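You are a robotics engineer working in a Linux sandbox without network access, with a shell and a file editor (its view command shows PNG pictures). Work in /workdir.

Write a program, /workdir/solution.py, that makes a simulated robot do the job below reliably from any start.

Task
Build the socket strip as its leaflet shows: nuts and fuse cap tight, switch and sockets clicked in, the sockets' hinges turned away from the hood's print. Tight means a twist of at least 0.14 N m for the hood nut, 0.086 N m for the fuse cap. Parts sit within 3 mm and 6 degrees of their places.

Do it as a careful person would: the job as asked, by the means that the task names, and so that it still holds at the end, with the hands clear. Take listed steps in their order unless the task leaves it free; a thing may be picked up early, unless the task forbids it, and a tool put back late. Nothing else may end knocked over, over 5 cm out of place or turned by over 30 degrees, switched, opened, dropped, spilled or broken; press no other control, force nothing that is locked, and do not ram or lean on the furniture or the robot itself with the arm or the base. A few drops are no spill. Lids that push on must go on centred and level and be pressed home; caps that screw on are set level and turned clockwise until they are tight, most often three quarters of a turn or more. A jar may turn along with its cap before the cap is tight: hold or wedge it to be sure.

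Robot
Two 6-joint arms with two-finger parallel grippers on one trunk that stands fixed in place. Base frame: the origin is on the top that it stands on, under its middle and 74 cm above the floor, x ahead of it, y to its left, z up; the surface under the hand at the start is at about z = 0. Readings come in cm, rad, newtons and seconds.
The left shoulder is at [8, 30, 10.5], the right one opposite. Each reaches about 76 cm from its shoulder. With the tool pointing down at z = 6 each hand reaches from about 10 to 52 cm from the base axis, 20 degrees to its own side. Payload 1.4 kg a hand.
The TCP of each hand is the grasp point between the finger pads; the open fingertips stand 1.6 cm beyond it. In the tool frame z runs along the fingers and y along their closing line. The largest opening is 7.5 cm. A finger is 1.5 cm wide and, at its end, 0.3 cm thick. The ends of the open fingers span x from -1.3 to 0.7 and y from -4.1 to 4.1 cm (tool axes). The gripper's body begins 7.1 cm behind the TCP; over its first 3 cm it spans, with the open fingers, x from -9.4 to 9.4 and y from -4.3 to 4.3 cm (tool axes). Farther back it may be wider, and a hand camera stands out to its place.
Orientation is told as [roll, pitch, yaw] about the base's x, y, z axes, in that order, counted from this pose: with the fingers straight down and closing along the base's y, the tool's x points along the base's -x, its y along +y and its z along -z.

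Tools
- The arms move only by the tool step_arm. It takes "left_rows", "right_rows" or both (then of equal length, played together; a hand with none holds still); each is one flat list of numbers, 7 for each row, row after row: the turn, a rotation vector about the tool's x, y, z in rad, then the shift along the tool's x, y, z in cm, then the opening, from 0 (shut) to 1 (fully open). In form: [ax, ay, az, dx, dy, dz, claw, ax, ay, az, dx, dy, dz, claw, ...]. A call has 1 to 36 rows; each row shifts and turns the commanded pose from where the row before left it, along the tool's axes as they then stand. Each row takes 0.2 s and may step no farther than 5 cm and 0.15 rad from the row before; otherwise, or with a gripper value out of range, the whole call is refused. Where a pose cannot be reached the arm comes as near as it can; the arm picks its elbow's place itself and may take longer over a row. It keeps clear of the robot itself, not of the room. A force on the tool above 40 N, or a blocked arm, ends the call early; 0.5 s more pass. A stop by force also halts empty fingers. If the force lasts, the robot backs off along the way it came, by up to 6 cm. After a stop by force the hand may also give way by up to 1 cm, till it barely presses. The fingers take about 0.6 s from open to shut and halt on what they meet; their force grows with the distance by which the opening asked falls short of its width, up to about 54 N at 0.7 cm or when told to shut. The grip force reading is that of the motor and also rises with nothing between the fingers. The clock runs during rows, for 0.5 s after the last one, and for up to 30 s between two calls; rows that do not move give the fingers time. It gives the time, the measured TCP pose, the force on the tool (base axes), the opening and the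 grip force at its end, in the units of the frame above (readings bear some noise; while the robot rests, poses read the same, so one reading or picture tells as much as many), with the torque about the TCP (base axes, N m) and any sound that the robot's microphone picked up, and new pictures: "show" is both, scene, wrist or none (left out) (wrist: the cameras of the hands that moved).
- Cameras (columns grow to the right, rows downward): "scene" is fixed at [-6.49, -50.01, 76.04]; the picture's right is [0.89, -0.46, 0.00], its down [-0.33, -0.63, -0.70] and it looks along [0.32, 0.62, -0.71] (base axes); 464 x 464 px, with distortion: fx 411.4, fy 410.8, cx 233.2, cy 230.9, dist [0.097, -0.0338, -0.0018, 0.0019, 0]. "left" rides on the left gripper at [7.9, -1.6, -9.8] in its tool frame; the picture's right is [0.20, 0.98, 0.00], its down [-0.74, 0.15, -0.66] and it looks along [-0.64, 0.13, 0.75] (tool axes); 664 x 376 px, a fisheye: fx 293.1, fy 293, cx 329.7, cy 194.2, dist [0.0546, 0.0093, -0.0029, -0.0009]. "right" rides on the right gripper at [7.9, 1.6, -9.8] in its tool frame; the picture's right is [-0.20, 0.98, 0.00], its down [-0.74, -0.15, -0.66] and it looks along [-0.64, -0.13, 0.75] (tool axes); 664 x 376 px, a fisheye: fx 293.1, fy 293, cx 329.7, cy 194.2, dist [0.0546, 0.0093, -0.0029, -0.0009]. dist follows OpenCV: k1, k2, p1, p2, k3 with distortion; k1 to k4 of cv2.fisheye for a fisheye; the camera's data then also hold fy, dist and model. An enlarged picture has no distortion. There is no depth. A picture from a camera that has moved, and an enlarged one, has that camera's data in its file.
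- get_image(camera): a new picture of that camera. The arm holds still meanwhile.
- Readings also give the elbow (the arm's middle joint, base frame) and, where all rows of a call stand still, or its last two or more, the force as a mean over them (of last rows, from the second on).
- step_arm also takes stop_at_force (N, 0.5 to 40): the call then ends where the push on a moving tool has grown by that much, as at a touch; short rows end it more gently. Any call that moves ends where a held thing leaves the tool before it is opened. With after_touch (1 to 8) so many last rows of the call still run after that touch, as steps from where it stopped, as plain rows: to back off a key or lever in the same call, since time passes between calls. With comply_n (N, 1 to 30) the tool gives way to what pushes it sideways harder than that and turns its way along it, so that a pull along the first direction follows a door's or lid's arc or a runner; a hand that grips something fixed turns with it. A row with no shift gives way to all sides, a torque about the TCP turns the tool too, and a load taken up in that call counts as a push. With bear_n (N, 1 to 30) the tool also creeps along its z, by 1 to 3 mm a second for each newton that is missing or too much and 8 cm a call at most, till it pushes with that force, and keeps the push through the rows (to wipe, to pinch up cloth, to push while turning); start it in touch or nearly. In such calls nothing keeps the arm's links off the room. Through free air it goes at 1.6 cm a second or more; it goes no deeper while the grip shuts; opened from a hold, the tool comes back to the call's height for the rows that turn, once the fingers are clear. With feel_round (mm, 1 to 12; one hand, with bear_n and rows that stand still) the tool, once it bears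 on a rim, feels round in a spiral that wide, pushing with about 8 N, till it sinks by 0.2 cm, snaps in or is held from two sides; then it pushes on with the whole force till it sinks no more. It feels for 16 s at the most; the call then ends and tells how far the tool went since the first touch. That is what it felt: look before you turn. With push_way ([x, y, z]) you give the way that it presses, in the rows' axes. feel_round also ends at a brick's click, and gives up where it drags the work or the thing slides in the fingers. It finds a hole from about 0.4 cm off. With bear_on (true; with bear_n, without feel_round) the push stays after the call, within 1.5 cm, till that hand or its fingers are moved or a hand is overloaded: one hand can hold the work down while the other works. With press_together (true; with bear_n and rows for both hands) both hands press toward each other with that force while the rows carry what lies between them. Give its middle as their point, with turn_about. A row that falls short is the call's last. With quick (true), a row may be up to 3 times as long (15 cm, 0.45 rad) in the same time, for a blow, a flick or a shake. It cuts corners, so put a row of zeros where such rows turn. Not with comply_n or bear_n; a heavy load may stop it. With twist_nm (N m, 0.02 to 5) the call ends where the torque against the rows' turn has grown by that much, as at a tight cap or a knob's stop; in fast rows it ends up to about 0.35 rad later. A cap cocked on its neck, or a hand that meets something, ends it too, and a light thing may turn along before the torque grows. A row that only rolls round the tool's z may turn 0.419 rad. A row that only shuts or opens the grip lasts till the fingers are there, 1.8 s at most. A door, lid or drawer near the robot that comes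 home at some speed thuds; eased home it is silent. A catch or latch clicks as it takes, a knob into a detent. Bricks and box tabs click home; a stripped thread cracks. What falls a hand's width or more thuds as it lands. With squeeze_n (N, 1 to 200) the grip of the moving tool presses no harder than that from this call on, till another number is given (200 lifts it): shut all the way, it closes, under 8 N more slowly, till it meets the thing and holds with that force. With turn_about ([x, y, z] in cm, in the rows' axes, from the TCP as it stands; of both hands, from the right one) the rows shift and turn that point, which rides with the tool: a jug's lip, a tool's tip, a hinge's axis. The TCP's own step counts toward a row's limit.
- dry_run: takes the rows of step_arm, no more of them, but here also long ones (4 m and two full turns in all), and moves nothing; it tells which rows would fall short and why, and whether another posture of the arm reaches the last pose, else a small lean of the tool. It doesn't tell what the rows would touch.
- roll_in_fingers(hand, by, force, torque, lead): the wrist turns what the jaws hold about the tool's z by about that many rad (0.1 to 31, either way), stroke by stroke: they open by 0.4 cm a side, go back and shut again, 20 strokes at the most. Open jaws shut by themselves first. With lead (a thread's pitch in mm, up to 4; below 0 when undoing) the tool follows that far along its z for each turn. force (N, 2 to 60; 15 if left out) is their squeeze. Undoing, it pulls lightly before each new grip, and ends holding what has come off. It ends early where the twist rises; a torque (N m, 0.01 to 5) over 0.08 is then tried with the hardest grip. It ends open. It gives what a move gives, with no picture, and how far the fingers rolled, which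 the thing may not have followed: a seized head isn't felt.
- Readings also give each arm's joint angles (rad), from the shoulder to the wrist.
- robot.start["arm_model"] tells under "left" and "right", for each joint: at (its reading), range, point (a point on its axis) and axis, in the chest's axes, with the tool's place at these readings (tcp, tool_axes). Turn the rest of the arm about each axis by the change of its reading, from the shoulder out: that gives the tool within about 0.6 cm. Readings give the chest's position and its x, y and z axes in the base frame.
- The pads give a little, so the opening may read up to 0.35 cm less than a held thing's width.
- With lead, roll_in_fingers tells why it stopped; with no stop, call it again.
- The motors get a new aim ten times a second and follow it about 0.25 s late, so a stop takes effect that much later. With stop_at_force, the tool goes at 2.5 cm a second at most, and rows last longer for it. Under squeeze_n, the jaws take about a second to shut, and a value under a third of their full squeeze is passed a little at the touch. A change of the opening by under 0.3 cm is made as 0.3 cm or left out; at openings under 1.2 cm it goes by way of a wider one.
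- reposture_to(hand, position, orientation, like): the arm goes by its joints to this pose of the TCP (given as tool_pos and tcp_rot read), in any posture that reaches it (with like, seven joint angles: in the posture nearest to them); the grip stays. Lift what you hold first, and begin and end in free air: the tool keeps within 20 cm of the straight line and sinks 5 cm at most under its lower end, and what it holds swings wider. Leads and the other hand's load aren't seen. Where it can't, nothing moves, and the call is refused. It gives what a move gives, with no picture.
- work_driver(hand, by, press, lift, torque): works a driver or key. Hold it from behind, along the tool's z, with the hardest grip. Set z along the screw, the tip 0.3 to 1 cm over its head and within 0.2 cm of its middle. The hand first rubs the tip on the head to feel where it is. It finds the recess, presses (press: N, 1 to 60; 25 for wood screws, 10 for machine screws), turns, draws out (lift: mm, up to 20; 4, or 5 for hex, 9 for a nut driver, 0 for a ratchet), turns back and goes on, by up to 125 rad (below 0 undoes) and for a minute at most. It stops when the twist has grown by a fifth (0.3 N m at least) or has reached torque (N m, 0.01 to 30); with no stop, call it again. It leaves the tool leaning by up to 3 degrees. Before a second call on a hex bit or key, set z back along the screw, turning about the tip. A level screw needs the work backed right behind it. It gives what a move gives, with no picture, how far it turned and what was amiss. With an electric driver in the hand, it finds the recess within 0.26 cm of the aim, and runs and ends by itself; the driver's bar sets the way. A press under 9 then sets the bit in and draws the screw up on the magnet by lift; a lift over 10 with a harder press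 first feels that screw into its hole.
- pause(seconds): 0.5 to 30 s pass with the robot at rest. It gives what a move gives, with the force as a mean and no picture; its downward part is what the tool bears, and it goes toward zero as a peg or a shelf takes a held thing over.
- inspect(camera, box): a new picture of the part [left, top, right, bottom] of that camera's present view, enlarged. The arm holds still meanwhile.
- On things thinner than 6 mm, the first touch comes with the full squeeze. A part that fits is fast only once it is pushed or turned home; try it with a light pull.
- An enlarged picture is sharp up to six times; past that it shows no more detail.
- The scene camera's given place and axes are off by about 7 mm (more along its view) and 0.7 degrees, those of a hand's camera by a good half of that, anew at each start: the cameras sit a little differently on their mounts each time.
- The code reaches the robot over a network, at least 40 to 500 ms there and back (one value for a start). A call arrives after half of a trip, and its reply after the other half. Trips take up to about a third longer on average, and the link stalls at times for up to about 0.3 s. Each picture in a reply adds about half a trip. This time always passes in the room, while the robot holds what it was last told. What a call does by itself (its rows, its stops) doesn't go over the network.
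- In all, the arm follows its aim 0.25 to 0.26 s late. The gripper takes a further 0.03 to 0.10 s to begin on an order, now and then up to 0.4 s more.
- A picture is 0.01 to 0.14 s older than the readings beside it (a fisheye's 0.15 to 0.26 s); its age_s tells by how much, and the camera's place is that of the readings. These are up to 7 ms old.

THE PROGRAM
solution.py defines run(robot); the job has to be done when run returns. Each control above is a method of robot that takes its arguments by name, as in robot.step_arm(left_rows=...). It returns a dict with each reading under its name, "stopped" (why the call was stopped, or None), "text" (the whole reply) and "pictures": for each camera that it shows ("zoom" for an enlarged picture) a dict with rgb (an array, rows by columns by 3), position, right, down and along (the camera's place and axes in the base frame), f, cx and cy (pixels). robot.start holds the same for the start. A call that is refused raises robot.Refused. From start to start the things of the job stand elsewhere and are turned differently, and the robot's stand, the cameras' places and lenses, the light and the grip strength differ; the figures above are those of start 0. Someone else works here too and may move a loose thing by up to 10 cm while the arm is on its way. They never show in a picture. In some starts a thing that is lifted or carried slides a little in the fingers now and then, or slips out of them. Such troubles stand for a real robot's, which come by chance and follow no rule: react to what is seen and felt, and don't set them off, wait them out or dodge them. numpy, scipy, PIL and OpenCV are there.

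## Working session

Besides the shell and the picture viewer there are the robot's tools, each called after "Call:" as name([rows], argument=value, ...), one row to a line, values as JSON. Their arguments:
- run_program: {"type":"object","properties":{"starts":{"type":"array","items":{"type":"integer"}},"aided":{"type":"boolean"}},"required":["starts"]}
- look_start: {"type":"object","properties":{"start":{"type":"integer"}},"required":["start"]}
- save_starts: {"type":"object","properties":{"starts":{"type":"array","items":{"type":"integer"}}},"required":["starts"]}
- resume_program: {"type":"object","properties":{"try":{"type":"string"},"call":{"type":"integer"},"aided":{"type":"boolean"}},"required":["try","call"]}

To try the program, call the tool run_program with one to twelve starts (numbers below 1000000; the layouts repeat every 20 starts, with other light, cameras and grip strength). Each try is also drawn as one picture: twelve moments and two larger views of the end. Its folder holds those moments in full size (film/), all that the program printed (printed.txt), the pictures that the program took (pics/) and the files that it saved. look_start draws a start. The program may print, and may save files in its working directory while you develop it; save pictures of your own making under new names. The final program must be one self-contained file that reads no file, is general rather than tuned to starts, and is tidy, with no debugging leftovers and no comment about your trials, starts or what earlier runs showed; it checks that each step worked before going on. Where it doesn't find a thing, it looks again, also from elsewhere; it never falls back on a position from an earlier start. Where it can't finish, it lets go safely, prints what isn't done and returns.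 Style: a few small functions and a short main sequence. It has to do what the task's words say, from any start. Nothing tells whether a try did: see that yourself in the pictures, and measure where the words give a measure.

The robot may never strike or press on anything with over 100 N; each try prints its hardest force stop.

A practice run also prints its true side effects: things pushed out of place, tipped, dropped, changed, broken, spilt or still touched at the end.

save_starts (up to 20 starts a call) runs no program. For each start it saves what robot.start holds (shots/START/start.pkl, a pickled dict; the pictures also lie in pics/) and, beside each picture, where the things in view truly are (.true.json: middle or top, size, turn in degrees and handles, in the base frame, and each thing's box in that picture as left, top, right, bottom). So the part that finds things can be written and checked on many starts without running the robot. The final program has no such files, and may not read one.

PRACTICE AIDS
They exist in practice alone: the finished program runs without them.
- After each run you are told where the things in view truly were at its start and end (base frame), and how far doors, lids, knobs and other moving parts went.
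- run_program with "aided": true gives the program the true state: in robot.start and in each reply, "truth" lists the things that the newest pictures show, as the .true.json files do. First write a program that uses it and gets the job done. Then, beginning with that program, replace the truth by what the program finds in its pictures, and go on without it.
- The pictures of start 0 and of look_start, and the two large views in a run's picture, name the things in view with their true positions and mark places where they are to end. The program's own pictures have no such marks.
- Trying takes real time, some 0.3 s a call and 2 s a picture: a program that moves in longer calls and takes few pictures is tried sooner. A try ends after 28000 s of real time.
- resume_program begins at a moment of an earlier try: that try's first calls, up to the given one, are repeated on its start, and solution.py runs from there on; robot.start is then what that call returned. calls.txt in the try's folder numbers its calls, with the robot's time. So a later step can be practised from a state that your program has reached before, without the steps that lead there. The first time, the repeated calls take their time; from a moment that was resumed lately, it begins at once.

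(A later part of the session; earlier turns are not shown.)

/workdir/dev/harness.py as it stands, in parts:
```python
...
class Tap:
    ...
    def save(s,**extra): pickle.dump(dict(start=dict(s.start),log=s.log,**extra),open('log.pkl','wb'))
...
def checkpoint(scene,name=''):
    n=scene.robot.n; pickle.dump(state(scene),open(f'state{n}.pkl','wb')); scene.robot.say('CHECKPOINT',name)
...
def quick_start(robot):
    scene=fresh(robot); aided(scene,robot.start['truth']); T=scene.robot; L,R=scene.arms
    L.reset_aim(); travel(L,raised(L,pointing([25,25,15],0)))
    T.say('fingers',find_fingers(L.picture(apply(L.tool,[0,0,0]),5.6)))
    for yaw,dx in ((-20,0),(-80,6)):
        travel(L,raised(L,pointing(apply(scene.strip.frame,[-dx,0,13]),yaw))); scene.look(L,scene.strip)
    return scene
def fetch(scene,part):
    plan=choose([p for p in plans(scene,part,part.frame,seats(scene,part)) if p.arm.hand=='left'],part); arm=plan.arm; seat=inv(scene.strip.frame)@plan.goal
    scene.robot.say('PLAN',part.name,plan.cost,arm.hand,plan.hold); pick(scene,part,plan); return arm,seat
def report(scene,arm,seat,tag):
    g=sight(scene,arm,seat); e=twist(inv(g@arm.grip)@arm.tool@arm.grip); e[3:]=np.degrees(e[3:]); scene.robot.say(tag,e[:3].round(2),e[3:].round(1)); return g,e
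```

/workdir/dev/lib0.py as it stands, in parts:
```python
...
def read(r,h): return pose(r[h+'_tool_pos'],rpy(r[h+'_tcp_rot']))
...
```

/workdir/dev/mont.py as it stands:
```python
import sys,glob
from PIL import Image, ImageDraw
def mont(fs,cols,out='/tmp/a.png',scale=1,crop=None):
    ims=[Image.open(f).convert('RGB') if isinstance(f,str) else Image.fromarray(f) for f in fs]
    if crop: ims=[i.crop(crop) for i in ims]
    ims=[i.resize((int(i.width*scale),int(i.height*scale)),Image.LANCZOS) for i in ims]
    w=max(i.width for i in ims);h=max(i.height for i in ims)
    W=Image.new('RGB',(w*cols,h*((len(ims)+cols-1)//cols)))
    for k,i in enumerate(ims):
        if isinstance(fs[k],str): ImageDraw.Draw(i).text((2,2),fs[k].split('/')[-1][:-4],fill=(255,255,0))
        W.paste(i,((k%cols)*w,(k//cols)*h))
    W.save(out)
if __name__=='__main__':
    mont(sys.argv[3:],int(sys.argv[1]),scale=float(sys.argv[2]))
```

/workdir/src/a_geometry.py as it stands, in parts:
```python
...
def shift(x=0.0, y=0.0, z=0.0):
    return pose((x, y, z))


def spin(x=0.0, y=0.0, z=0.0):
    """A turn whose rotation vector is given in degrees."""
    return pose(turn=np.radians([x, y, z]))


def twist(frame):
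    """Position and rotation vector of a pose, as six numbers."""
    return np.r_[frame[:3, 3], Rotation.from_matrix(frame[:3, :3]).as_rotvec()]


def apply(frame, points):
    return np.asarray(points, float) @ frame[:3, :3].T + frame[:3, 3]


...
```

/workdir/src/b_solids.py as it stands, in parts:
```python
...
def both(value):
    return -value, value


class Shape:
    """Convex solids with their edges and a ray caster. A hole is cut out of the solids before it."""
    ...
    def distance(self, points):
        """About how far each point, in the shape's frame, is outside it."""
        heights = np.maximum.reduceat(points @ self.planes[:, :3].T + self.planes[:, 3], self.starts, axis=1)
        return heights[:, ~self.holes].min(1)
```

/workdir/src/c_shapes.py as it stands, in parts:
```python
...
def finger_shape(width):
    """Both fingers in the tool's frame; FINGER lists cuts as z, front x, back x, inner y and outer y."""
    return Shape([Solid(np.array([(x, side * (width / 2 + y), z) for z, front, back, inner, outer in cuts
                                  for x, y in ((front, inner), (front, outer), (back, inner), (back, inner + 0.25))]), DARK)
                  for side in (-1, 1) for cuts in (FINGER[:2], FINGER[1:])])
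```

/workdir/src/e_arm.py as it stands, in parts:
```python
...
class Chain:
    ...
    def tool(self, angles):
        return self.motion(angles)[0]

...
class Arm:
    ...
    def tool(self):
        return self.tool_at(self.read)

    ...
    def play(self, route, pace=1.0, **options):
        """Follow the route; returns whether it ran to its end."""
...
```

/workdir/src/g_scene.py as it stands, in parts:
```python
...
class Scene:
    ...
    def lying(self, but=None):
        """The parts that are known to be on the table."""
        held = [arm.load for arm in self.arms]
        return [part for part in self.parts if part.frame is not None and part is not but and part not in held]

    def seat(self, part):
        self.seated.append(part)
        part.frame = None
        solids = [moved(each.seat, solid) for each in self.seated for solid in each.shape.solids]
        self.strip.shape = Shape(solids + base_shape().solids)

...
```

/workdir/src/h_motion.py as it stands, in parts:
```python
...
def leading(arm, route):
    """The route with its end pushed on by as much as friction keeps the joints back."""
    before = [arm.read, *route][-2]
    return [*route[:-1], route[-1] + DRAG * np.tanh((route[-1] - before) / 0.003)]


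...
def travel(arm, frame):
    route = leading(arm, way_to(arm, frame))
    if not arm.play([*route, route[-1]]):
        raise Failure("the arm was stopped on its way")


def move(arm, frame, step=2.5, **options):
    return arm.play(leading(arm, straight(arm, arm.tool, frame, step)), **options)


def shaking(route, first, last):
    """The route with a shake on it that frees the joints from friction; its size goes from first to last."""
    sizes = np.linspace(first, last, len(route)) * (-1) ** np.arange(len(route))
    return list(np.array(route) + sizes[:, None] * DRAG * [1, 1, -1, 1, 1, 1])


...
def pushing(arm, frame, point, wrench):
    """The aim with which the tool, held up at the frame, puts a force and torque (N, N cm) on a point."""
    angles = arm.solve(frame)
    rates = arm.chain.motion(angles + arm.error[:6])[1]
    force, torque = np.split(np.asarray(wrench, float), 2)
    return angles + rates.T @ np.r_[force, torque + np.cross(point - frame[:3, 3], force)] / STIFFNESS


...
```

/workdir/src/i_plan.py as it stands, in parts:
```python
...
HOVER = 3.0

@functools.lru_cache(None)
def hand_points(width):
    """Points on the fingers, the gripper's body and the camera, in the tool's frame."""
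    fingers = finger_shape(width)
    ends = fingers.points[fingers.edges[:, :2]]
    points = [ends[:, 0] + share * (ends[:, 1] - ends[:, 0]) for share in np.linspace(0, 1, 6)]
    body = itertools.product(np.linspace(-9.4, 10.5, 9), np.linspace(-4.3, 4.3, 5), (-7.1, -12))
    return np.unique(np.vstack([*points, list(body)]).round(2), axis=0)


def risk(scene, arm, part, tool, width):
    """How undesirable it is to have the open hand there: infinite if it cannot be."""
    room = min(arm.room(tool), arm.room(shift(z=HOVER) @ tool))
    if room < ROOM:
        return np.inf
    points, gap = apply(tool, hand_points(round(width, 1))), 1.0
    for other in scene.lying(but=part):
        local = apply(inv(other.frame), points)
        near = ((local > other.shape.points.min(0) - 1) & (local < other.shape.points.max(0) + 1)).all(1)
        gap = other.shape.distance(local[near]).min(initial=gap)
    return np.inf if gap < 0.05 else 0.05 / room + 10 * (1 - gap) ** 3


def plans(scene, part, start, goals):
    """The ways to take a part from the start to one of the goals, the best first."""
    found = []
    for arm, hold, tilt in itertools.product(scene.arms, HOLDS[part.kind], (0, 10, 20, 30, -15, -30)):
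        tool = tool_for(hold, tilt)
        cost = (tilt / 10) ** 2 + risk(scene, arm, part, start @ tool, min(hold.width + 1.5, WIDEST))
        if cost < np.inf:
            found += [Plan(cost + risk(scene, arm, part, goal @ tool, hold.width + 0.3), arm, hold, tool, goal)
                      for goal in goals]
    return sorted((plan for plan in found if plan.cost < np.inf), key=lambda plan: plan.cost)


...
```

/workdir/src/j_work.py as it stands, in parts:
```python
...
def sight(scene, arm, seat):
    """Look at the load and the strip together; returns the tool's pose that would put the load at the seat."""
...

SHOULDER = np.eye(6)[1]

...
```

```bash
cd /workdir && cat dev/prod.py dev/harness.py solution.py; cat runs/018_start6/res.txt
```

```text
# loads the production modules into the caller's globals:  exec(open('/workdir/dev/prod.py').read())
import glob,pickle,json,sys,os,time
sys.path.insert(0,'/workdir/dev')
_src=globals().get('SRC','/workdir/src')
for _f in sorted(glob.glob(_src+'/[a-z]_*.py')): exec(compile(open(_f).read(),_f,'exec'))
from mont import mont
np.set_printoptions(precision=3,suppress=True,linewidth=200)
def draw(pic,body,others=(),im=None,k=1.5,gain=1.):
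    if im is None: im=cv2.convertScaleAbs(cv2.resize(pic.rgb,None,fx=k,fy=k,interpolation=cv2.INTER_CUBIC),alpha=gain)
    e=outline(pic,body,others,spacing=4,limit=3000)
    if len(e.points)<2: return im
    o,s=edge_offsets(pic,body.frame,e,3); ok=(s*np.exp(-.5*(o/1.6)**2)).max(1)
    for p,g in zip((pic.pixels(apply(body.frame,e.points))+.5)*k-.5,ok):
        cv2.circle(im,tuple(np.round(p*16).astype(int)),12,(0,255,255) if g>.3 else (255,0,255),-1,cv2.LINE_AA,4)
    return im
def truth(s):
    out=[]
    for c in ('scene','left','right'):
        for t in json.load(open(f'/workdir/shots/{s%20}/pics/000_{c}.true.json'))['things']:
            if not any(o['name']==t['name'] and o['centre']==t['centre'] for o in out): out.append(t)
    return out
class Recorder:
    """wraps the robot and logs every call"""
    def __init__(s,robot): s.robot=robot; s.start=robot.start; s.Refused=robot.Refused; s.log=[]
    def __getattr__(s,name):
        f=getattr(s.robot,name)
        def call(**k):
            r=f(**k); s.log.append((name,k,dict(r))); return r
        return call
    def save(s,**extra): pickle.dump(dict(start=dict(s.start),log=s.log,**extra),open('log.pkl','wb'))
# dev helpers for runs: exec after prod.py
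KIND={'strip base':'base','brown bus bar':'brown bar','green bus bar':'green bar','blue bus bar':'blue bar','terminal block':'block','strip gland':'gland','strip hood':'hood','cartridge fuse':'fuse','hood nut':'nut','snap-in socket':'socket','rocker switch':'switch','fuse cap':'cap'}
def part_frame(t):
    n=KIND[t['name']]; F=shift(*t['centre'][:2])@spin(z=t['yaw'])
    if n=='gland': F=F@spin(z=90)@shift(x=1.31)
    if n=='fuse': F=F@shift(z=.4)
    return F
def aided(scene,things):
    for t in things:
        if t['name'] in KIND:
            for p in scene.parts:
                if p.name==KIND[t['name']] and p.frame is None:
                    p.frame=part_frame(t); scene.calibration.forget(p,.3,3); break
class Tap:
    """wraps the robot: counts and logs calls"""
    def __init__(s,robot,first=0): s.robot=robot; s.start=robot.start; s.Refused=robot.Refused; s.n=first; s.log=[]; s.f=open('trace.txt','w')
    def __getattr__(s,name):
        f=getattr(s.robot,name)
        def call(**k):
            r=f(**k); s.n+=1; s.log.append((s.n,name,k,dict(r)))
            if name not in('inspect','dry_run'):
                keep=[l for l in r['text'].split('\n') if not re.match(r'(t|left_\w+|right_\w+|(left|right)_joint angles|chest \w+|truth):',l)]
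                h='left' if 'left_rows' in k or k.get('hand')=='left' else 'right'
                o={a:(len(b)//7 if 'rows' in a else b) for a,b in k.items()}
                s.say(name,o,'t',r.get('t'),r.get(h+'_tool_pos'),'F',r.get(h+'_ft_force'),'w',r.get(h+'_gripper_width'),' | '.join(keep)[:600])
            return r
        return call
    def say(s,*a): print(f'[{s.n}]',*a,file=s.f,flush=True)
    def save(s,**extra): pickle.dump(dict(start=dict(s.start),log=s.log,**extra),open('log.pkl','wb'))
import re
def state(scene):
    P=scene.parts; C=scene.calibration
    return dict(start=scene.first,arms=[dict(error=a.error,mount=a.mount,aim=a.aim,command=a.command,opening=a.opening,grip=a.grip,load=P.index(a.load) if a.load else None) for a in scene.arms],
        frames=[p.frame for p in P],seats=[p.seat for p in P],seated=[P.index(p) for p in scene.seated],spread=C.spread.copy())
def checkpoint(scene,name=''):
    n=scene.robot.n; pickle.dump(state(scene),open(f'state{n}.pkl','wb')); scene.robot.say('CHECKPOINT',name)
def restore(robot,st):
    now=robot.start; robot.start=st['start']; scene=Scene(robot); scene.first=st['start']; P=scene.parts
    for a,d in zip(scene.arms,st['arms']):
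        a.__dict__.update(d); a.load=P[d['load']] if d['load'] is not None else None
        if now is not None and 'left_tool_pos' in now: a.note(now)
    for p,s in zip(P,st['seats']): p.seat=s
    for i in st['seated']: scene.seat(P[i])
    for p,f in zip(P,st['frames']): p.frame=f
    scene.calibration.spread=st['spread']
    return scene
def resume(robot,run,n): return restore(Tap(robot,n),pickle.load(open(f'/workdir/runs/{run}/state{n}.pkl','rb')))
def fresh(robot):
    scene=Scene(Tap(robot)); scene.first=dict(robot.start); return scene
_match=Scene.match
def match(self,picture,body,spread):
    fit=_match(self,picture,body,spread); name=[p.name for p in self.parts if p.shape is body.shape]; name=(name or ['x'])[0].replace(' ','_')
    d=twist(inv(body.frame)@fit.frame)
    if hasattr(self.robot,'say'):
        self.robot.say(f'  fit {name} q={fit.quality:.2f} n={fit.count} d={d[:3].round(2)} {np.degrees(d[3:]).round(1)}')
        b=body._replace(frame=fit.frame); picture.im=draw(picture,b,self.around(picture,b),getattr(picture,'im',None),k=1)
        cv2.imwrite(f'fit{self.robot.n:04d}.jpg',picture.im[...,::-1],[1,90])
    return fit
Scene.match=match
def quick_start(robot):
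    scene=fresh(robot); aided(scene,robot.start['truth']); T=scene.robot; L,R=scene.arms
    L.reset_aim(); travel(L,raised(L,pointing([25,25,15],0)))
    T.say('fingers',find_fingers(L.picture(apply(L.tool,[0,0,0]),5.6)))
    for yaw,dx in ((-20,0),(-80,6)):
        travel(L,raised(L,pointing(apply(scene.strip.frame,[-dx,0,13]),yaw))); scene.look(L,scene.strip)
    return scene
def fetch(scene,part):
    plan=choose([p for p in plans(scene,part,part.frame,seats(scene,part)) if p.arm.hand=='left'],part); arm=plan.arm; seat=inv(scene.strip.frame)@plan.goal
    scene.robot.say('PLAN',part.name,plan.cost,arm.hand,plan.hold); pick(scene,part,plan); return arm,seat
def report(scene,arm,seat,tag):
    g=sight(scene,arm,seat); e=twist(inv(g@arm.grip)@arm.tool@arm.grip); e[3:]=np.degrees(e[3:]); scene.robot.say(tag,e[:3].round(2),e[3:].round(1)); return g,e
exec(open('/workdir/dev/prod.py').read()); exec(open('/workdir/dev/harness.py').read())
def run(robot):
    scene=quick_start(robot); T=scene.robot
    try:
        part=scene.kit[0]; arm,seat=fetch(scene,part); E=.58
        travel(arm,shift(z=1.5)@scene.strip.frame@seat@inv(arm.grip)); checkpoint(scene,'over')
        for trial in range(10):
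            S=trial%2; n0=T.n
            mouth=align(scene,arm,seat,E,looks=5 if S==0 else 2); goal=shift(z=-E)@mouth; off=off_course(arm,mouth); P=apply(goal@arm.grip,[0,0,0]); ax=(goal@arm.grip)[:3,:3]; n0=T.n-n0
            if S==0:
                q=arm.aim; arm.play([q+SHOULDER*d for d in np.linspace(.012,.012+.012+.012,5)]); z1=arm.tool[2,3]-goal[2,3]; x1=twist(inv(goal@arm.grip)@arm.tool@arm.grip)[:2]
            if S==1:
                sag=arm.aim-arm.read
                route=[arm.solve(shift(z=z)@mouth)+sag for z in np.linspace(.25,-.25,20)]
                arm.play(shaking(route,1.6,.9)+[route[-1]]); z1=arm.tool[2,3]-goal[2,3]; x1=twist(inv(goal@arm.grip)@arm.tool@arm.grip)[:2]
            q=pushing(arm,goal,P,[0,0,-2,0,0,0]); arm.play(shaking(np.linspace(arm.aim,q,8),1,1)+[q])
            dz=arm.tool[2,3]-goal[2,3]; b0=scene.strip.frame
            g,e=report(scene,arm,seat,'after'); 
            print(S,n0,'off %.2f z1 %.2f dz %.2f'%(off,z1,dz),x1.round(2),e[:3].round(2),e[3:].round(1),'base',(scene.strip.frame-b0)[:2,3].round(1),file=open('res.txt','a'))
            move(arm,shift(z=1.5)@g)
    except Failure as e: print('FAIL',e)
    finally: T.save()
0 10 off 0.01 z1 0.24 dz 0.22 [-0.07 -0.06] [-0.07 -0.    0.28] [ 0.1  0.9 -0. ] base [ 0. -0.]
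1 8 off 0.04 z1 0.71 dz 0.53 [0.09 0.07] [0.11 0.19 0.54] [ 0.3 -1.8 -0.1] base [-0.  -0.1]
0 16 off 0.02 z1 0.50 dz 0.36 [-0.04 -0.06] [ 0.02 -0.05  0.48] [-0.1 -0.9 -0.2] base [ 0.1 -0. ]
1 6 off 0.04 z1 0.58 dz 0.32 [0.13 0.09] [0.15 0.09 0.39] [ 4.  -1.7  0. ] base [0.1 0. ]
0 9 off 0.03 z1 0.52 dz 0.24 [-0.    0.01] [-0.04 -0.    0.26] [-0.1  1.1 -0. ] base [ 0.  -0.1]
1 8 off 0.04 z1 0.53 dz 0.46 [0.13 0.03] [0.09 0.11 0.54] [ 0.5 -1.1 -0.1] base [-0.  -0.1]
0 17 off 0.10 z1 0.63 dz 0.56 [0.15 0.15] [0.2  0.12 0.54] [ 1.3 -0.4 -0.1] base [ 0. -0.]
1 8 off 0.04 z1 0.63 dz -0.04 [0.08 0.1 ] [ 0.06  0.05 -0.06] [ 0.1 -0.2 -0.1] base [-0.  -0.1]
0 7 off 0.01 z1 0.46 dz 0.22 [-0.1   0.04] [-0.03  0.01  0.27] [0.4 0.8 0. ] base [-0.  -0.1]
1 4 off 0.00 z1 0.61 dz 0.43 [0.1 0.2] [0.06 0.2  0.48] [ 0.5 -1.1  0.2] base [-0.  -0.1]
```

```bash
cd /workdir && cat runs/018_start0/res.txt; cat runs/018_start8/res.txt; ls runs/018_start0 | tr '\n' ' ' | cut -c1-900; grep -E "PLAN|fit" runs/018_start0/trace.txt | head -24; pip list 2>/dev/null | head -30
```

```text
0 19 off 0.09 z1 1.16 dz 1.19 [0.17 0.03] [-0.08 -0.29  1.27] [-3.5 -0.8 -0.4] base [ 0.2 -0.3]
1 8 off 0.05 z1 1.09 dz 0.94 [0.13 0.07] [0.16 0.17 0.9 ] [ 5.3 -1.  -0.1] base [ 0. -0.]
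0 20 off 0.09 z1 0.91 dz 0.92 [0.05 0.05] [0.05 0.09 0.92] [ 0.6 -1.   0. ] base [ 0.  -0.1]
1 8 off 0.11 z1 0.79 dz 0.66 [0.16 0.11] [0.18 0.22 0.68] [ 4.9 -1.1  0.2] base [ 0.  -0.1]
0 17 off 0.04 z1 0.88 dz 0.80 [0.07 0.06] [ 0.13 -0.01  0.86] [-2.4 -0.1 -0.1] base [-0.  -0.1]
1 4 off 0.03 z1 0.64 dz 0.39 [0.11 0.08] [-0.06  0.08  0.53] [ 0.2 -0.5 -0.2] base [ 0.  -0.1]
0 14 off 0.03 z1 0.62 dz 0.53 [0.03 0.02] [0.05 0.05 0.57] [ 0.4 -0.3 -0.2] base [ 0.  -0.1]
1 6 off 0.12 z1 0.78 dz 0.67 [ 0.05 -0.03] [-0.03  0.03  0.79] [-0.2 -1.1 -0.2] base [-0.  -0.1]
0 16 off 0.03 z1 0.92 dz 0.81 [0.14 0.09] [ 0.11 -0.    0.85] [-3.2 -0.1 -0.1] base [ 0.  -0.1]
1 8 off 0.09 z1 0.73 dz 0.61 [0.12 0.06] [0.1  0.17 0.7 ] [ 0.4 -1.1  0.1] base [-0.  -0.1]
0 7 off 0.03 z1 0.42 dz 0.31 [-0.02 -0.13] [0.01 0.   0.38] [0.5 0.7 0.3] base [-0. -0.]
1 3 off 0.03 z1 0.71 dz 0.55 [0.02 0.06] [0.   0.01 0.63] [ 0.5 -0.8  0.1] base [ 0.1 -0. ]
0 5 off 0.03 z1 0.57 dz 0.56 [ 0. -0.] [0.01 0.   0.61] [ 0.1 -0.7 -0. ] base [ 0.1 -0. ]
1 5 off 0.03 z1 0.65 dz 0.36 [0.04 0.06] [0.07 0.03 0.38] [ 0.2 -1.8 -0.1] base [ 0. -0.]
0 6 off 0.02 z1 0.52 dz 0.49 [ 0.03 -0.02] [-0.    0.01  0.6 ] [ 0.2 -0.4  0.1] base [ 0.1 -0.1]
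1 5 off 0.02 z1 0.68 dz 0.38 [0.05 0.07] [0.05 0.03 0.37] [ 0.5 -1.2 -0. ] base [ 0. -0.]
0 8 off 0.04 z1 0.44 dz 0.42 [-0.04 -0.04] [-0.02 -0.05  0.52] [ 0.1  0.2 -0. ] base [ 0.1 -0. ]
1 7 off 0.03 z1 0.56 dz 0.42 [-0.02  0.04] [-0.02  0.01  0.56] [ 0.5 -0.1 -0. ] base [0. 0.]
0 6 off 0.02 z1 0.54 dz 0.50 [-0.03 -0.06] [-0.02  0.    0.55] [0.4 0.2 0.1] base [ 0.  -0.1]
1 7 off 0.11 z1 0.63 dz 0.55 [ 0.06 -0.02] [-0.05 -0.03  0.57] [ 0.7 -0.1  0.2] base [ 0.1 -0.1]
calls.txt film film.png fit0005.jpg fit0007.jpg fit0012.jpg fit0016.jpg fit0018.jpg fit0022.jpg fit0025.jpg fit0029.jpg fit0033.jpg fit0039.jpg fit0041.jpg fit0045.jpg fit0051.jpg fit0053.jpg fit0057.jpg fit0061.jpg fit0065.jpg fit0069.jpg fit0075.jpg fit0077.jpg fit0081.jpg fit0087.jpg fit0089.jpg fit0093.jpg fit0097.jpg fit0099.jpg fit0103.jpg fit0108.jpg fit0110.jpg fit0112.jpg fit0116.jpg fit0118.jpg fit0122.jpg fit0124.jpg fit0128.jpg fit0131.jpg fit0134.jpg fit0136.jpg fit0138.jpg fit0144.jpg fit0146.jpg fit0150.jpg fit0154.jpg fit0157.jpg fit0161.jpg fit0164.jpg fit0166.jpg fit0170.jpg fit0176.jpg log.pkl pics printed.txt res.txt solution.py state17.pkl trace.txt 
[5]   fit base q=0.80 n=1249 d=[ 0.3  -0.44  0.09] [-1.5 -1.1 -0.4]
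[7]   fit base q=0.82 n=1274 d=[0.09 0.1  0.  ] [ 0.2 -0.5  0.1]
[10] PLAN brown bar 7.004707825231759 left Hold(tips=(0, 0, 0.3), yaw=0, width=0.6)
[12]   fit brown_bar q=0.66 n=674 d=[-0.4   0.09 -0.15] [ 4.8 -0.3 -1.1]
[16]   fit brown_bar q=0.76 n=341 d=[-0.03  0.17  0.04] [ 7.8  0.9 -0.1]
[18]   fit base q=0.77 n=738 d=[ 0.24  0.85 -0.46] [-0.7 -0.8  0.7]
[18]   fit brown_bar q=0.78 n=343 d=[-0.01 -0.01 -0.01] [-0.3 -0.4  0. ]
[22]   fit base q=0.79 n=751 d=[ 0.25  0.57 -0.02] [-0.3 -0.6  1.4]
[22]   fit brown_bar q=0.74 n=311 d=[ 0.01 -0.    0.06] [-0.1 -0.2  0. ]
[25]   fit base q=0.78 n=745 d=[ 0.3   0.52 -0.04] [-0.2 -0.4  1.4]
[25]   fit brown_bar q=0.75 n=310 d=[-0.   -0.    0.01] [-0.3 -0.5 -0.1]
[29]   fit base q=0.80 n=687 d=[0.34 0.32 0.  ] [-0.1 -0.2  0.8]
[29]   fit brown_bar q=0.85 n=344 d=[ 0.   -0.12  0.02] [-5.5 -0.  -0. ]
[33]   fit base q=0.78 n=714 d=[0.07 0.14 0.  ] [-0.2 -0.   0.1]
[33]   fit brown_bar q=0.78 n=335 d=[-0.02  0.09 -0.09] [ 3.8  0.  -0. ]
[39]   fit base q=0.81 n=695 d=[ 0.35  0.25 -0.07] [-0.  -0.2  0.4]
[39]   fit brown_bar q=0.86 n=342 d=[ 0.01 -0.09  0.04] [-4.1  0.4  0.1]
[41]   fit base q=0.81 n=710 d=[-0.   -0.08  0.14] [ 0.1 -0.2 -0.4]
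[41]   fit brown_bar q=0.86 n=346 d=[ 0.   -0.04  0.04] [-1.3 -0.5 -0.1]
[45]   fit base q=0.70 n=721 d=[-0.05  0.11  0.07] [-0.   0.3  0.1]
[45]   fit brown_bar q=0.81 n=340 d=[ 0.01  0.02 -0.01] [0.6 0.4 0.1]
[51]   fit base q=0.72 n=715 d=[ 0.04  0.04 -0.02] [-0.2  0.3  0.2]
[51]   fit brown_bar q=0.78 n=341 d=[-0.02  0.11 -0.1 ] [4.4 0.2 0. ]
[53]   fit base q=0.80 n=757 d=[-0.01 -0.09  0.05] [-0.2 -0.1  0.2]
```

```bash
cd /workdir && python3 dev/mont.py 3 0.8 runs/018_start0/fit0016.jpg runs/018_start0/fit0029.jpg runs/018_start0/fit0039.jpg runs/018_start0/fit0045.jpg runs/018_start6/fit00{16,18,2}*.jpg 2>&1 | tail -2; ls runs/018_start0/film runs/018_start0/pics | head -30
```

```text
    fp = builtins.open(filename, "rb")
FileNotFoundError: [Errno 2] No such file or directory: 'runs/018_start6/fit0016*.jpg'
runs/018_start0/film:
00_0s.png
01_22s.png
02_46s.png
03_77s.png
04_103s.png
05_124s.png
06_159s.png
07_192s.png
08_244s.png
09_305s.png
10_365s.png
11_440s.png

runs/018_start0/pics:
000_left.json
000_left.png
000_right.json
000_right.png
000_scene.json
000_scene.png
003_zoom.json
003_zoom.png
006_zoom.json
006_zoom.png
008_zoom.json
008_zoom.png
014_zoom.json
014_zoom.png
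019_zoom.json
```

View /tmp/a.png

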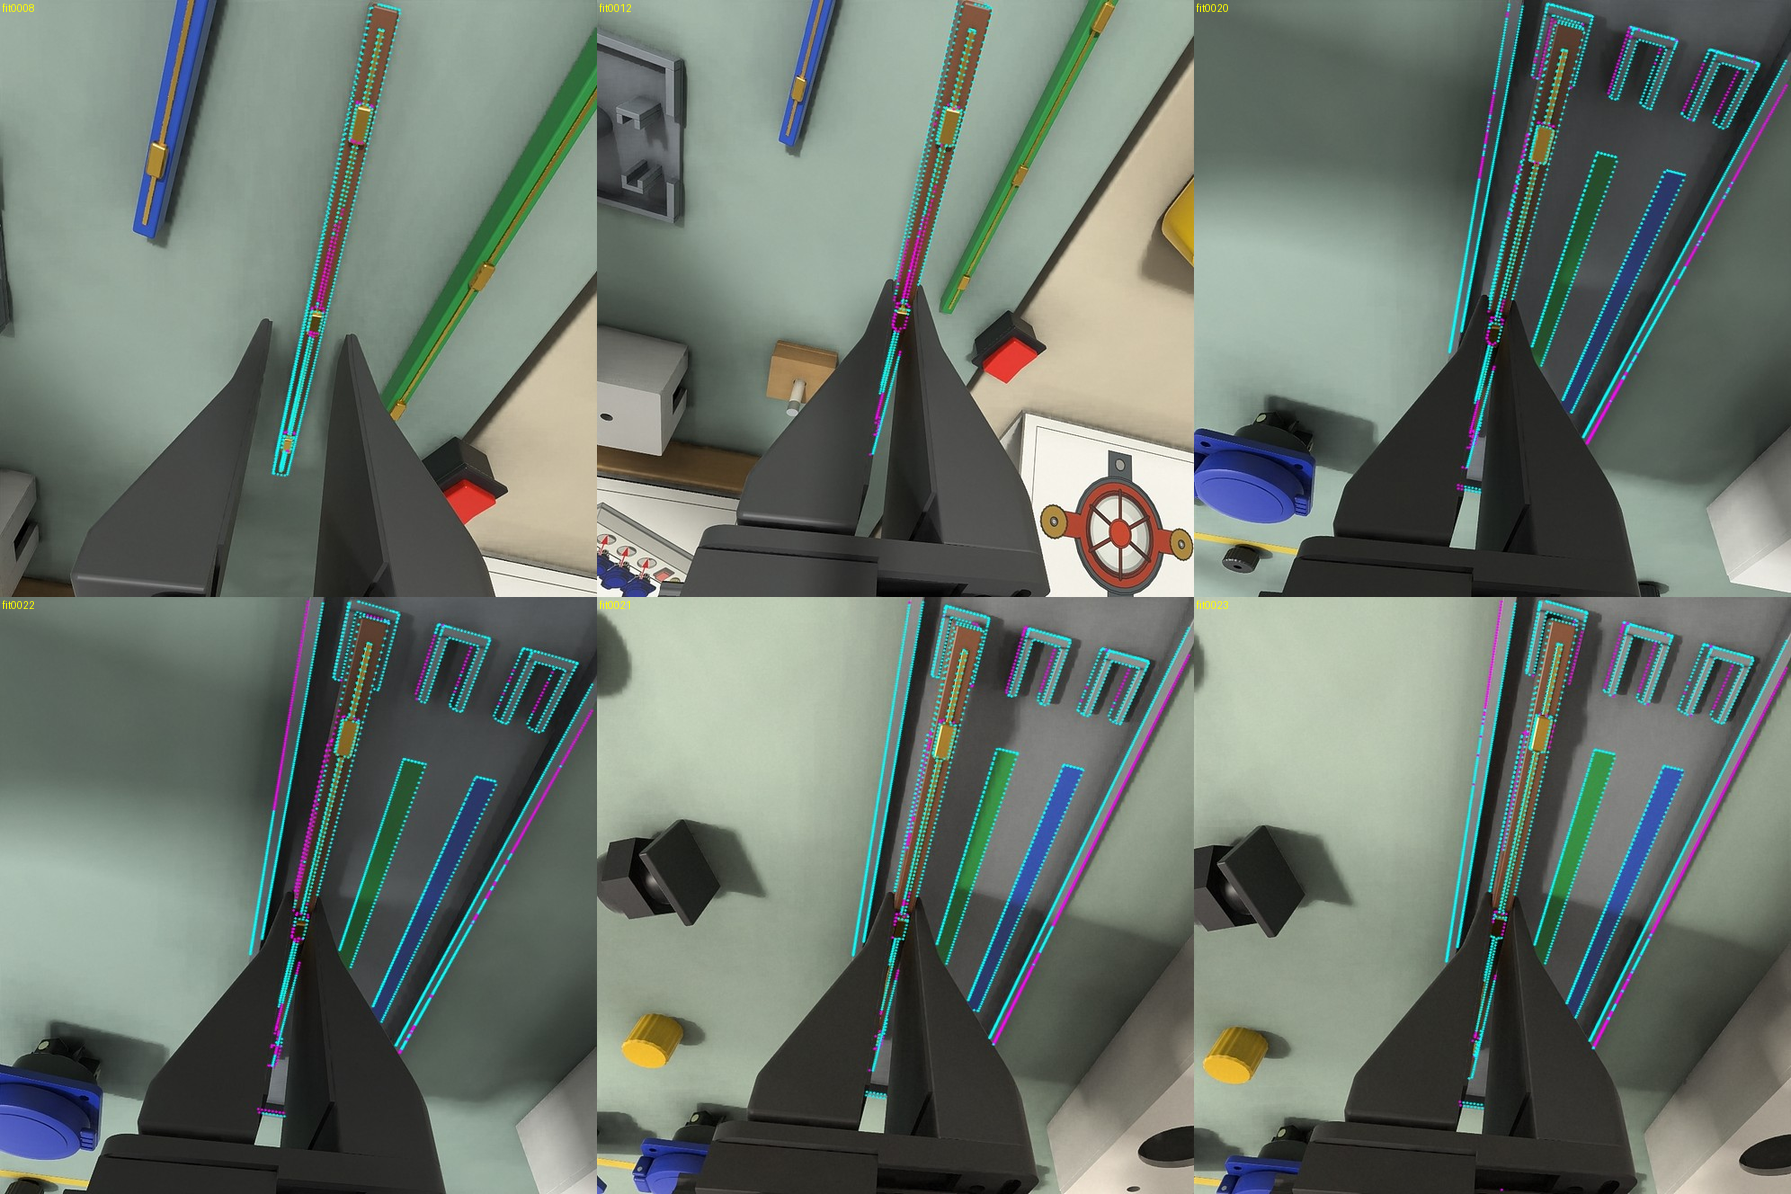

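```bash
cd /workdir && python3 dev/mont.py 3 0.8 runs/018_start0/fit00{16,29,39}.jpg runs/018_start0/film/{02,05,09}*.png
```

```text
(no output)
```

View /tmp/a.png

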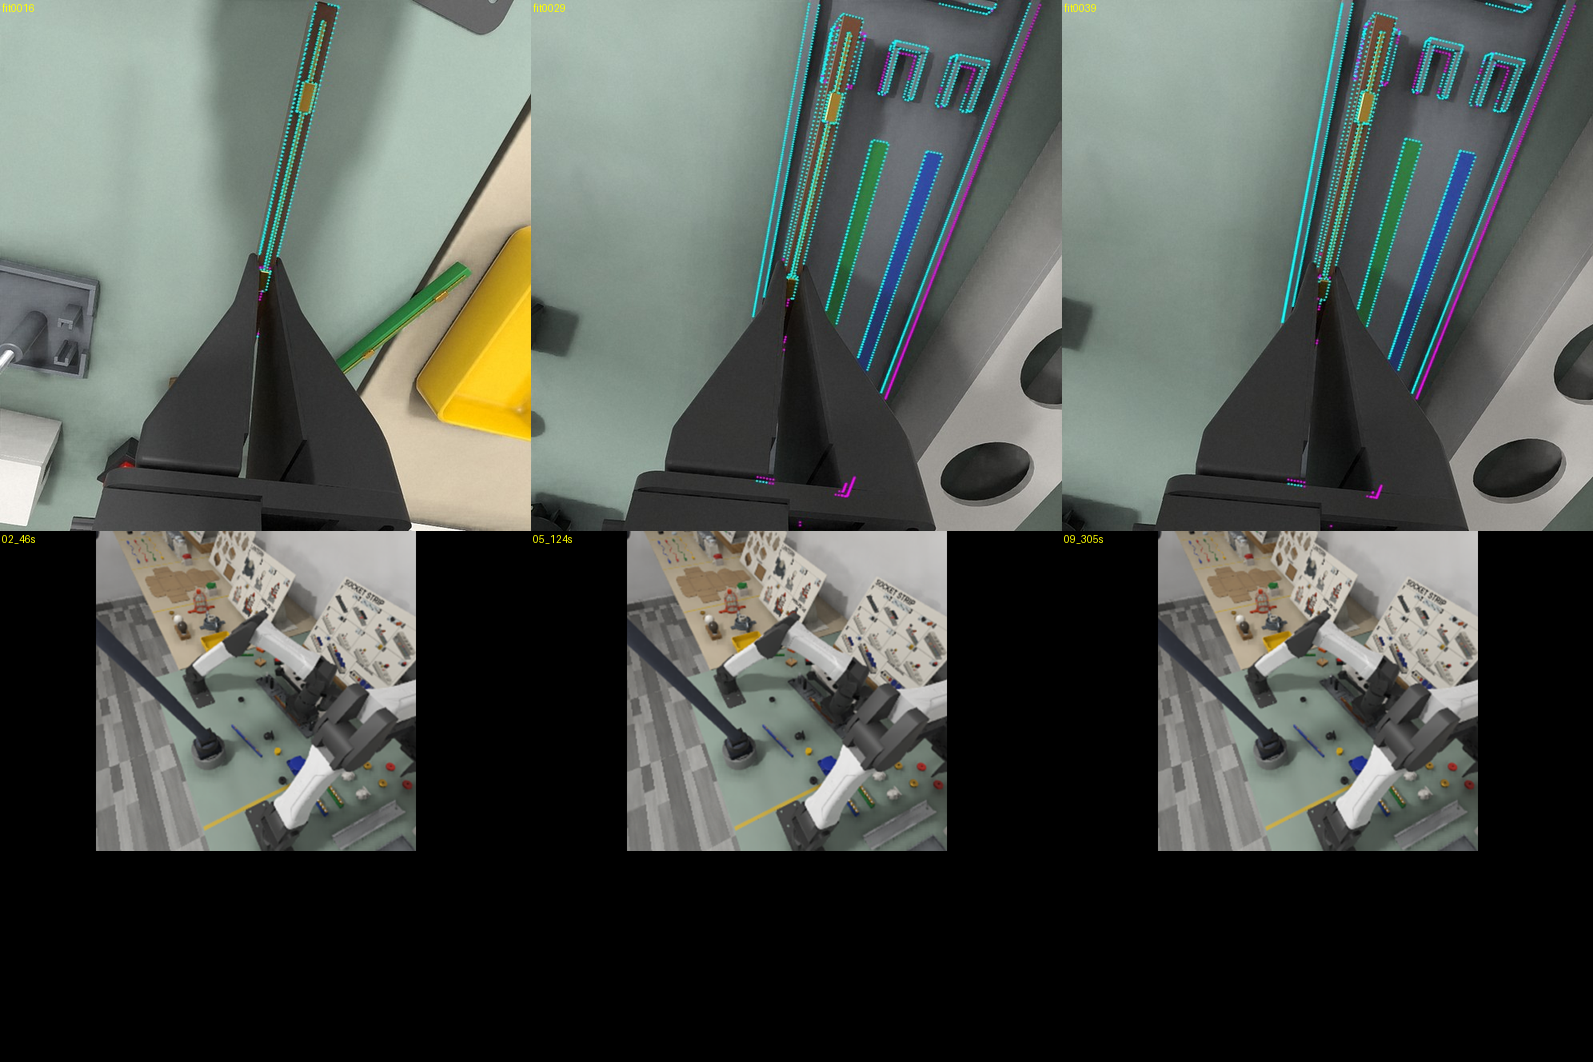

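```bash
cd /workdir && python3 - <<'E'
import re
s=open('src/i_plan.py').read()
a=s.index('@functools.lru_cache(None)\ndef hand_points'); b=s.index('def plans(')
s=s[:a]+'''@functools.lru_cache(None)
def hand_shape(width):
    """The fingers with the gripper's body, and points along their edges."""
    shape = Shape([*finger_shape(width).solids, box((-9.4, 10.5), both(4.3), (-12, -7.1), DARK)])
    ends = shape.points[shape.edges[:, :2]]
    points = [ends[:, 0] + share * (ends[:, 1] - ends[:, 0]) for share in np.linspace(0, 1, 7)]
    return shape, np.unique(np.vstack(points).round(2), axis=0)


def clearance(scene, part, tool, width):
    """The gap, up to 1 cm, between the hand and everything but the part."""
    (hand, points), gap = hand_shape(round(width, 1)), 1.0
    for other in scene.lying(but=part):
        if norm((other.frame - tool)[:2, 3]) < other.radius + 15:
            local = apply(inv(other.frame) @ tool, points)
            near = ((local > other.shape.points.min(0) - 1) & (local < other.shape.points.max(0) + 1)).all(1)
            gap = other.shape.distance(local[near]).min(initial=gap)
            gap = hand.distance(apply(inv(tool) @ other.frame, other.shape.points)).min(initial=gap)
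    return gap


def risk(scene, arm, part, tool, width):
    """How undesirable it is to have the open hand there: infinite if it cannot be."""
    room = min(arm.room(tool), arm.room(shift(z=HOVER) @ tool))
    gap = clearance(scene, part, tool, width) if room > ROOM else 0
    return np.inf if gap < 0.05 else 0.05 / room + 10 * (1 - gap) ** 3


'''+s[b:]
open('src/i_plan.py','w').write(s)
s=open('src/j_work.py').read()
s=s[:s.index('SHOULDER =')].rstrip()+'\n'
open('src/j_work.py','w').write(s)
E
cat > solution.py <<'E'
exec(open('/workdir/dev/prod.py').read()); exec(open('/workdir/dev/harness.py').read())
def tip_in(arm,goal,corner,entry,lean,inset,side,shake,note):
    lean,inset,corner=map(np.array,(lean,inset,corner)); toward=-inset/norm(inset)
    def aim(offset,height,share,push,down):
        frame=goal@shift(*(corner+offset*inset),height)@spin(*lean*share)@shift(*-corner)
        return pushing(arm,frame@inv(arm.grip),frame[:3,3],[*goal[:3,:3]@[*(push*toward),-down],0,0,0])
    def go(keys,n,tag):
        route=np.linspace(arm.aim,aim(*keys),n+1)[1:]
        arm.play(shaking(route,shake,shake)+[route[-1]] if shake else leading(arm,list(route[::3])+[route[-1]])); note(tag)
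    a=aim(1,entry+.6,1,0,0); arm.play([a,*shaking([a]*8,1.8,.6),a]); note('A')
    go((1,entry-.1,1,0,2),8,'B')
    go((0,entry-.2,1,side,3),10,'C')
    go((0,entry-.25,0,side*.7,4),10,'D')
    go((0,0,0,0,6),6,'E')
def run(robot):
    scene=quick_start(robot); T=scene.robot; rng=np.random.default_rng(1)
    try:
        part=scene.kit[0]; arm,seat=fetch(scene,part); E=.58
        travel(arm,shift(z=1.5)@scene.strip.frame@seat@inv(arm.grip)); checkpoint(scene,'over')
        g=sight(scene,arm,seat)
        for trial in range(12):
            shake=[0,.8][trial%2]; side=[.7,1.5,1.5][trial//2%3]; roll=[15,15,8][trial//2%3]
            goal=g@arm.grip; err=rng.uniform(-1,1,3)*[.1,.1,.5]
            sy=np.sign((goal[:2,1]@(goal[:2,3]-arm.chain.foot[:2])))   # bar's +y points outward?
            sx=1
            notes=[]
            def note(tag):
                e=twist(inv(goal)@arm.tool@arm.grip); notes.append(f'{tag}{e[0]:+.2f}{e[1]:+.2f}{e[2]:+.2f}/{np.degrees(e[3]):+.0f}{np.degrees(e[4]):+.1f}')
            tip_in(arm,goal@shift(*err[:2])@spin(z=err[2]),(7.8*sx,-.3*sy),E,(roll*sy,1.5*sx),(-.25*sx,.2*sy),side,shake,note)
            b0=scene.strip.frame
            g,e=report(scene,arm,seat,'after'); 
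            print(shake,side,roll,err.round(2),*notes,e[:3].round(2),e[3:].round(1),'base',(scene.strip.frame-b0)[:2,3].round(1),file=open('res.txt','a'))
            move(arm,shift(z=1.5)@g)
    except Failure as e: print('FAIL',e)
    finally: T.save()
E
python3 -c "
exec(open('/workdir/solution.py').read()); print(len(hand_shape(2.1)[1]))"
```

```text
314
```

Call:
run_program(starts=[6,8,1], aided=true)

```text
start 6: the program ran to its end; ended at 199 s after 101 calls; force stops 0; side effects: st brown is still touched; picture: runs/019_start6/film.png
truly, at the start (base frame, cm): strip base middle [31.9, 11.2, 2.9], turned -87.0 degrees; brown bus bar middle [28.0, 37.7, 0.7], turned -1.0 degrees; green bus bar middle [39.0, 40.6, 0.7], turned 88.0 degrees; blue bus bar middle [29.3, 32.2, 0.7], turned 14.0 degrees; terminal block middle [15.5, 35.4, 0.8], turned -38.0 degrees; strip gland middle [21.9, 5.5, 1.2], turned -63.0 degrees; strip hood middle [44.0, 9.6, 1.9], turned -87.0 degrees; cartridge fuse middle [52.5, 27.8, 2.0], turned -108.0 degrees; hood nut middle [19.7, 11.4, 0.6], turned -116.0 degrees; hood nut middle [15.7, 7.1, 0.6], turned -82.0 degrees; snap-in socket middle [23.2, -12.1, 1.8], turned 94.0 degrees; snap-in socket middle [14.9, -15.2, 1.8], turned 106.0 degrees; snap-in socket middle [39.4, -12.9, 1.8], turned 83.0 degrees; rocker switch middle [21.2, 24.5, 1.4], turned -131.0 degrees; fuse cap middle [21.0, -3.8, 0.8], turned 26.0 degrees; rail nut middle [40.3, -30.5, 0.9], turned -90.0 degrees
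truly, at the end (base frame, cm): strip base middle [29.7, 9.8, 2.9], turned -93.0 degrees; brown bus bar middle [27.4, 5.8, 2.1], turned -92.0 degrees; green bus bar middle [39.0, 40.6, 0.7], turned 88.0 degrees; blue bus bar middle [29.3, 32.2, 0.7], turned 14.0 degrees; terminal block middle [15.5, 35.4, 0.8], turned -38.0 degrees; strip gland middle [21.9, 5.5, 1.2], turned -63.0 degrees; strip hood middle [44.0, 9.6, 1.9], turned -87.0 degrees; cartridge fuse middle [52.5, 27.8, 2.0], turned -108.0 degrees; hood nut middle [19.7, 11.4, 0.6], turned -116.0 degrees; hood nut middle [15.7, 7.1, 0.6], turned -82.0 degrees; snap-in socket middle [23.2, -12.1, 1.8], turned 94.0 degrees; snap-in socket middle [14.9, -15.2, 1.8], turned 106.0 degrees; snap-in socket middle [39.4, -12.9, 1.8], turned 83.0 degrees; rocker switch middle [21.2, 24.5, 1.4], turned -131.0 degrees; fuse cap middle [21.0, -3.8, 0.8], turned 26.0 degrees; rail nut middle [40.3, -30.5, 0.9], turned -90.0 degrees

start 8: the program ran to its end; ended at 167 s after 100 calls; force stops 0; side effects: st brown is still touched; picture: runs/019_start8/film.png
truly, at the start (base frame, cm): strip base middle [32.8, 29.9, 2.9], turned -90.0 degrees; brown bus bar middle [31.9, 55.6, 0.7], turned 8.0 degrees; green bus bar middle [28.8, 59.5, 0.7], turned 0.0 degrees; blue bus bar middle [23.1, 50.9, 0.7], turned -5.0 degrees; terminal block middle [13.6, 41.9, 0.8], turned 116.0 degrees; strip gland middle [15.5, 26.2, 1.2], turned 17.0 degrees; strip hood middle [47.6, 30.7, 1.9], turned -90.0 degrees; cartridge fuse middle [44.1, 53.2, 2.0], turned -88.0 degrees; hood nut middle [17.5, -0.6, 0.6], turned -118.0 degrees; hood nut middle [45.6, 4.2, 0.6], turned 142.0 degrees; snap-in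 socket middle [12.7, 8.0, 1.8], turned -140.0 degrees; snap-in socket middle [37.7, 7.0, 1.8], turned -174.0 degrees; snap-in socket middle [21.9, 14.8, 1.8], turned 84.0 degrees; rocker switch middle [37.6, 63.5, 1.4], turned -108.0 degrees; fuse cap middle [17.7, 32.1, 0.8], turned 5.0 degrees; breaker box cover middle [45.2, -34.0, 3.8], turned -90.0 degrees
truly, at the end (base frame, cm): strip base middle [32.3, 29.6, 2.9], turned -92.0 degrees; brown bus bar middle [30.2, 25.5, 2.3], turned -91.0 degrees; green bus bar middle [28.8, 59.5, 0.7], turned 0.0 degrees; blue bus bar middle [23.1, 50.9, 0.7], turned -5.0 degrees; terminal block middle [13.6, 41.9, 0.8], turned 116.0 degrees; strip gland middle [15.5, 26.2, 1.2], turned 17.0 degrees; strip hood middle [47.6, 30.7, 1.9], turned -90.0 degrees; cartridge fuse middle [44.1, 53.2, 2.0], turned -88.0 degrees; hood nut middle [17.5, -0.6, 0.6], turned -118.0 degrees; hood nut middle [45.6, 4.2, 0.6], turned 142.0 degrees; snap-in socket middle [12.7, 8.0, 1.8], turned -140.0 degrees; snap-in socket middle [37.7, 7.0, 1.8], turned -174.0 degrees; snap-in socket middle [21.9, 14.8, 1.8], turned 84.0 degrees; rocker switch middle [37.6, 63.5, 1.4], turned -108.0 degrees; fuse cap middle [17.7, 32.1, 0.8], turned 5.0 degrees; breaker box cover middle [45.2, -34.0, 3.8], turned -90.0 degrees

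start 1: the program ran to its end; ended at 195 s after 104 calls; force stops 0; side effects: st brown is still touched; st base is still touched; picture: runs/019_start1/film.png
truly, at the start (base frame, cm): strip base middle [33.9, 15.4, 2.9], turned -88.0 degrees; brown bus bar middle [21.5, 36.0, 0.7], turned 18.0 degrees; green bus bar middle [49.4, 41.6, 0.7], turned 160.0 degrees; blue bus bar middle [29.7, 41.6, 0.7], turned -176.0 degrees; terminal block middle [24.0, 21.5, 0.8], turned 105.0 degrees; strip gland middle [21.6, 5.7, 1.2], turned 4.0 degrees; strip hood middle [43.3, 11.5, 1.9], turned -90.0 degrees; cartridge fuse middle [52.4, 21.5, 2.0], turned -77.0 degrees; hood nut middle [10.4, 2.7, 0.6], turned -179.0 degrees; hood nut middle [15.5, 17.1, 0.6], turned 116.0 degrees; snap-in socket middle [41.2, -11.9, 1.8], turned 130.0 degrees; snap-in socket middle [27.1, -16.4, 1.8], turned -16.0 degrees; snap-in socket middle [50.6, 14.0, 1.8], turned 14.0 degrees; rocker switch middle [30.5, -9.0, 1.4], turned 12.0 degrees; fuse cap middle [51.7, -5.8, 0.8], turned -51.0 degrees; rail nut middle [40.3, -30.5, 0.9], turned -90.0 degrees
truly, at the end (base frame, cm): strip base middle [37.3, 14.5, 3.3], turned -87.0 degrees; brown bus bar middle [35.3, 10.2, 2.3], turned -88.0 degrees; green bus bar middle [49.4, 41.6, 0.7], turned 160.0 degrees; blue bus bar middle [29.7, 41.6, 0.7], turned -176.0 degrees; terminal block middle [24.0, 21.5, 0.8], turned 105.0 degrees; strip gland middle [21.6, 5.7, 1.2], turned 4.0 degrees; strip hood middle [43.8, 11.5, 1.9], turned -88.0 degrees; hood nut middle [10.4, 2.7, 0.6], turned -179.0 degrees; hood nut middle [15.5, 17.1, 0.6], turned 116.0 degrees; snap-in socket middle [41.2, -11.9, 1.8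], turned 130.0 degrees; snap-in socket middle [27.1, -16.4, 1.8], turned -16.0 degrees; snap-in socket middle [50.6, 14.0, 1.8], turned 14.0 degrees; rocker switch middle [30.5, -9.0, 1.4], turned 12.0 degrees; fuse cap middle [51.7, -5.8, 0.8], turned -51.0 degrees; rail nut middle [40.3, -30.5, 0.9], turned -90.0 degrees; rail nut middle [40.3, -24.5, 0.9], turned -90.0 degrees
```

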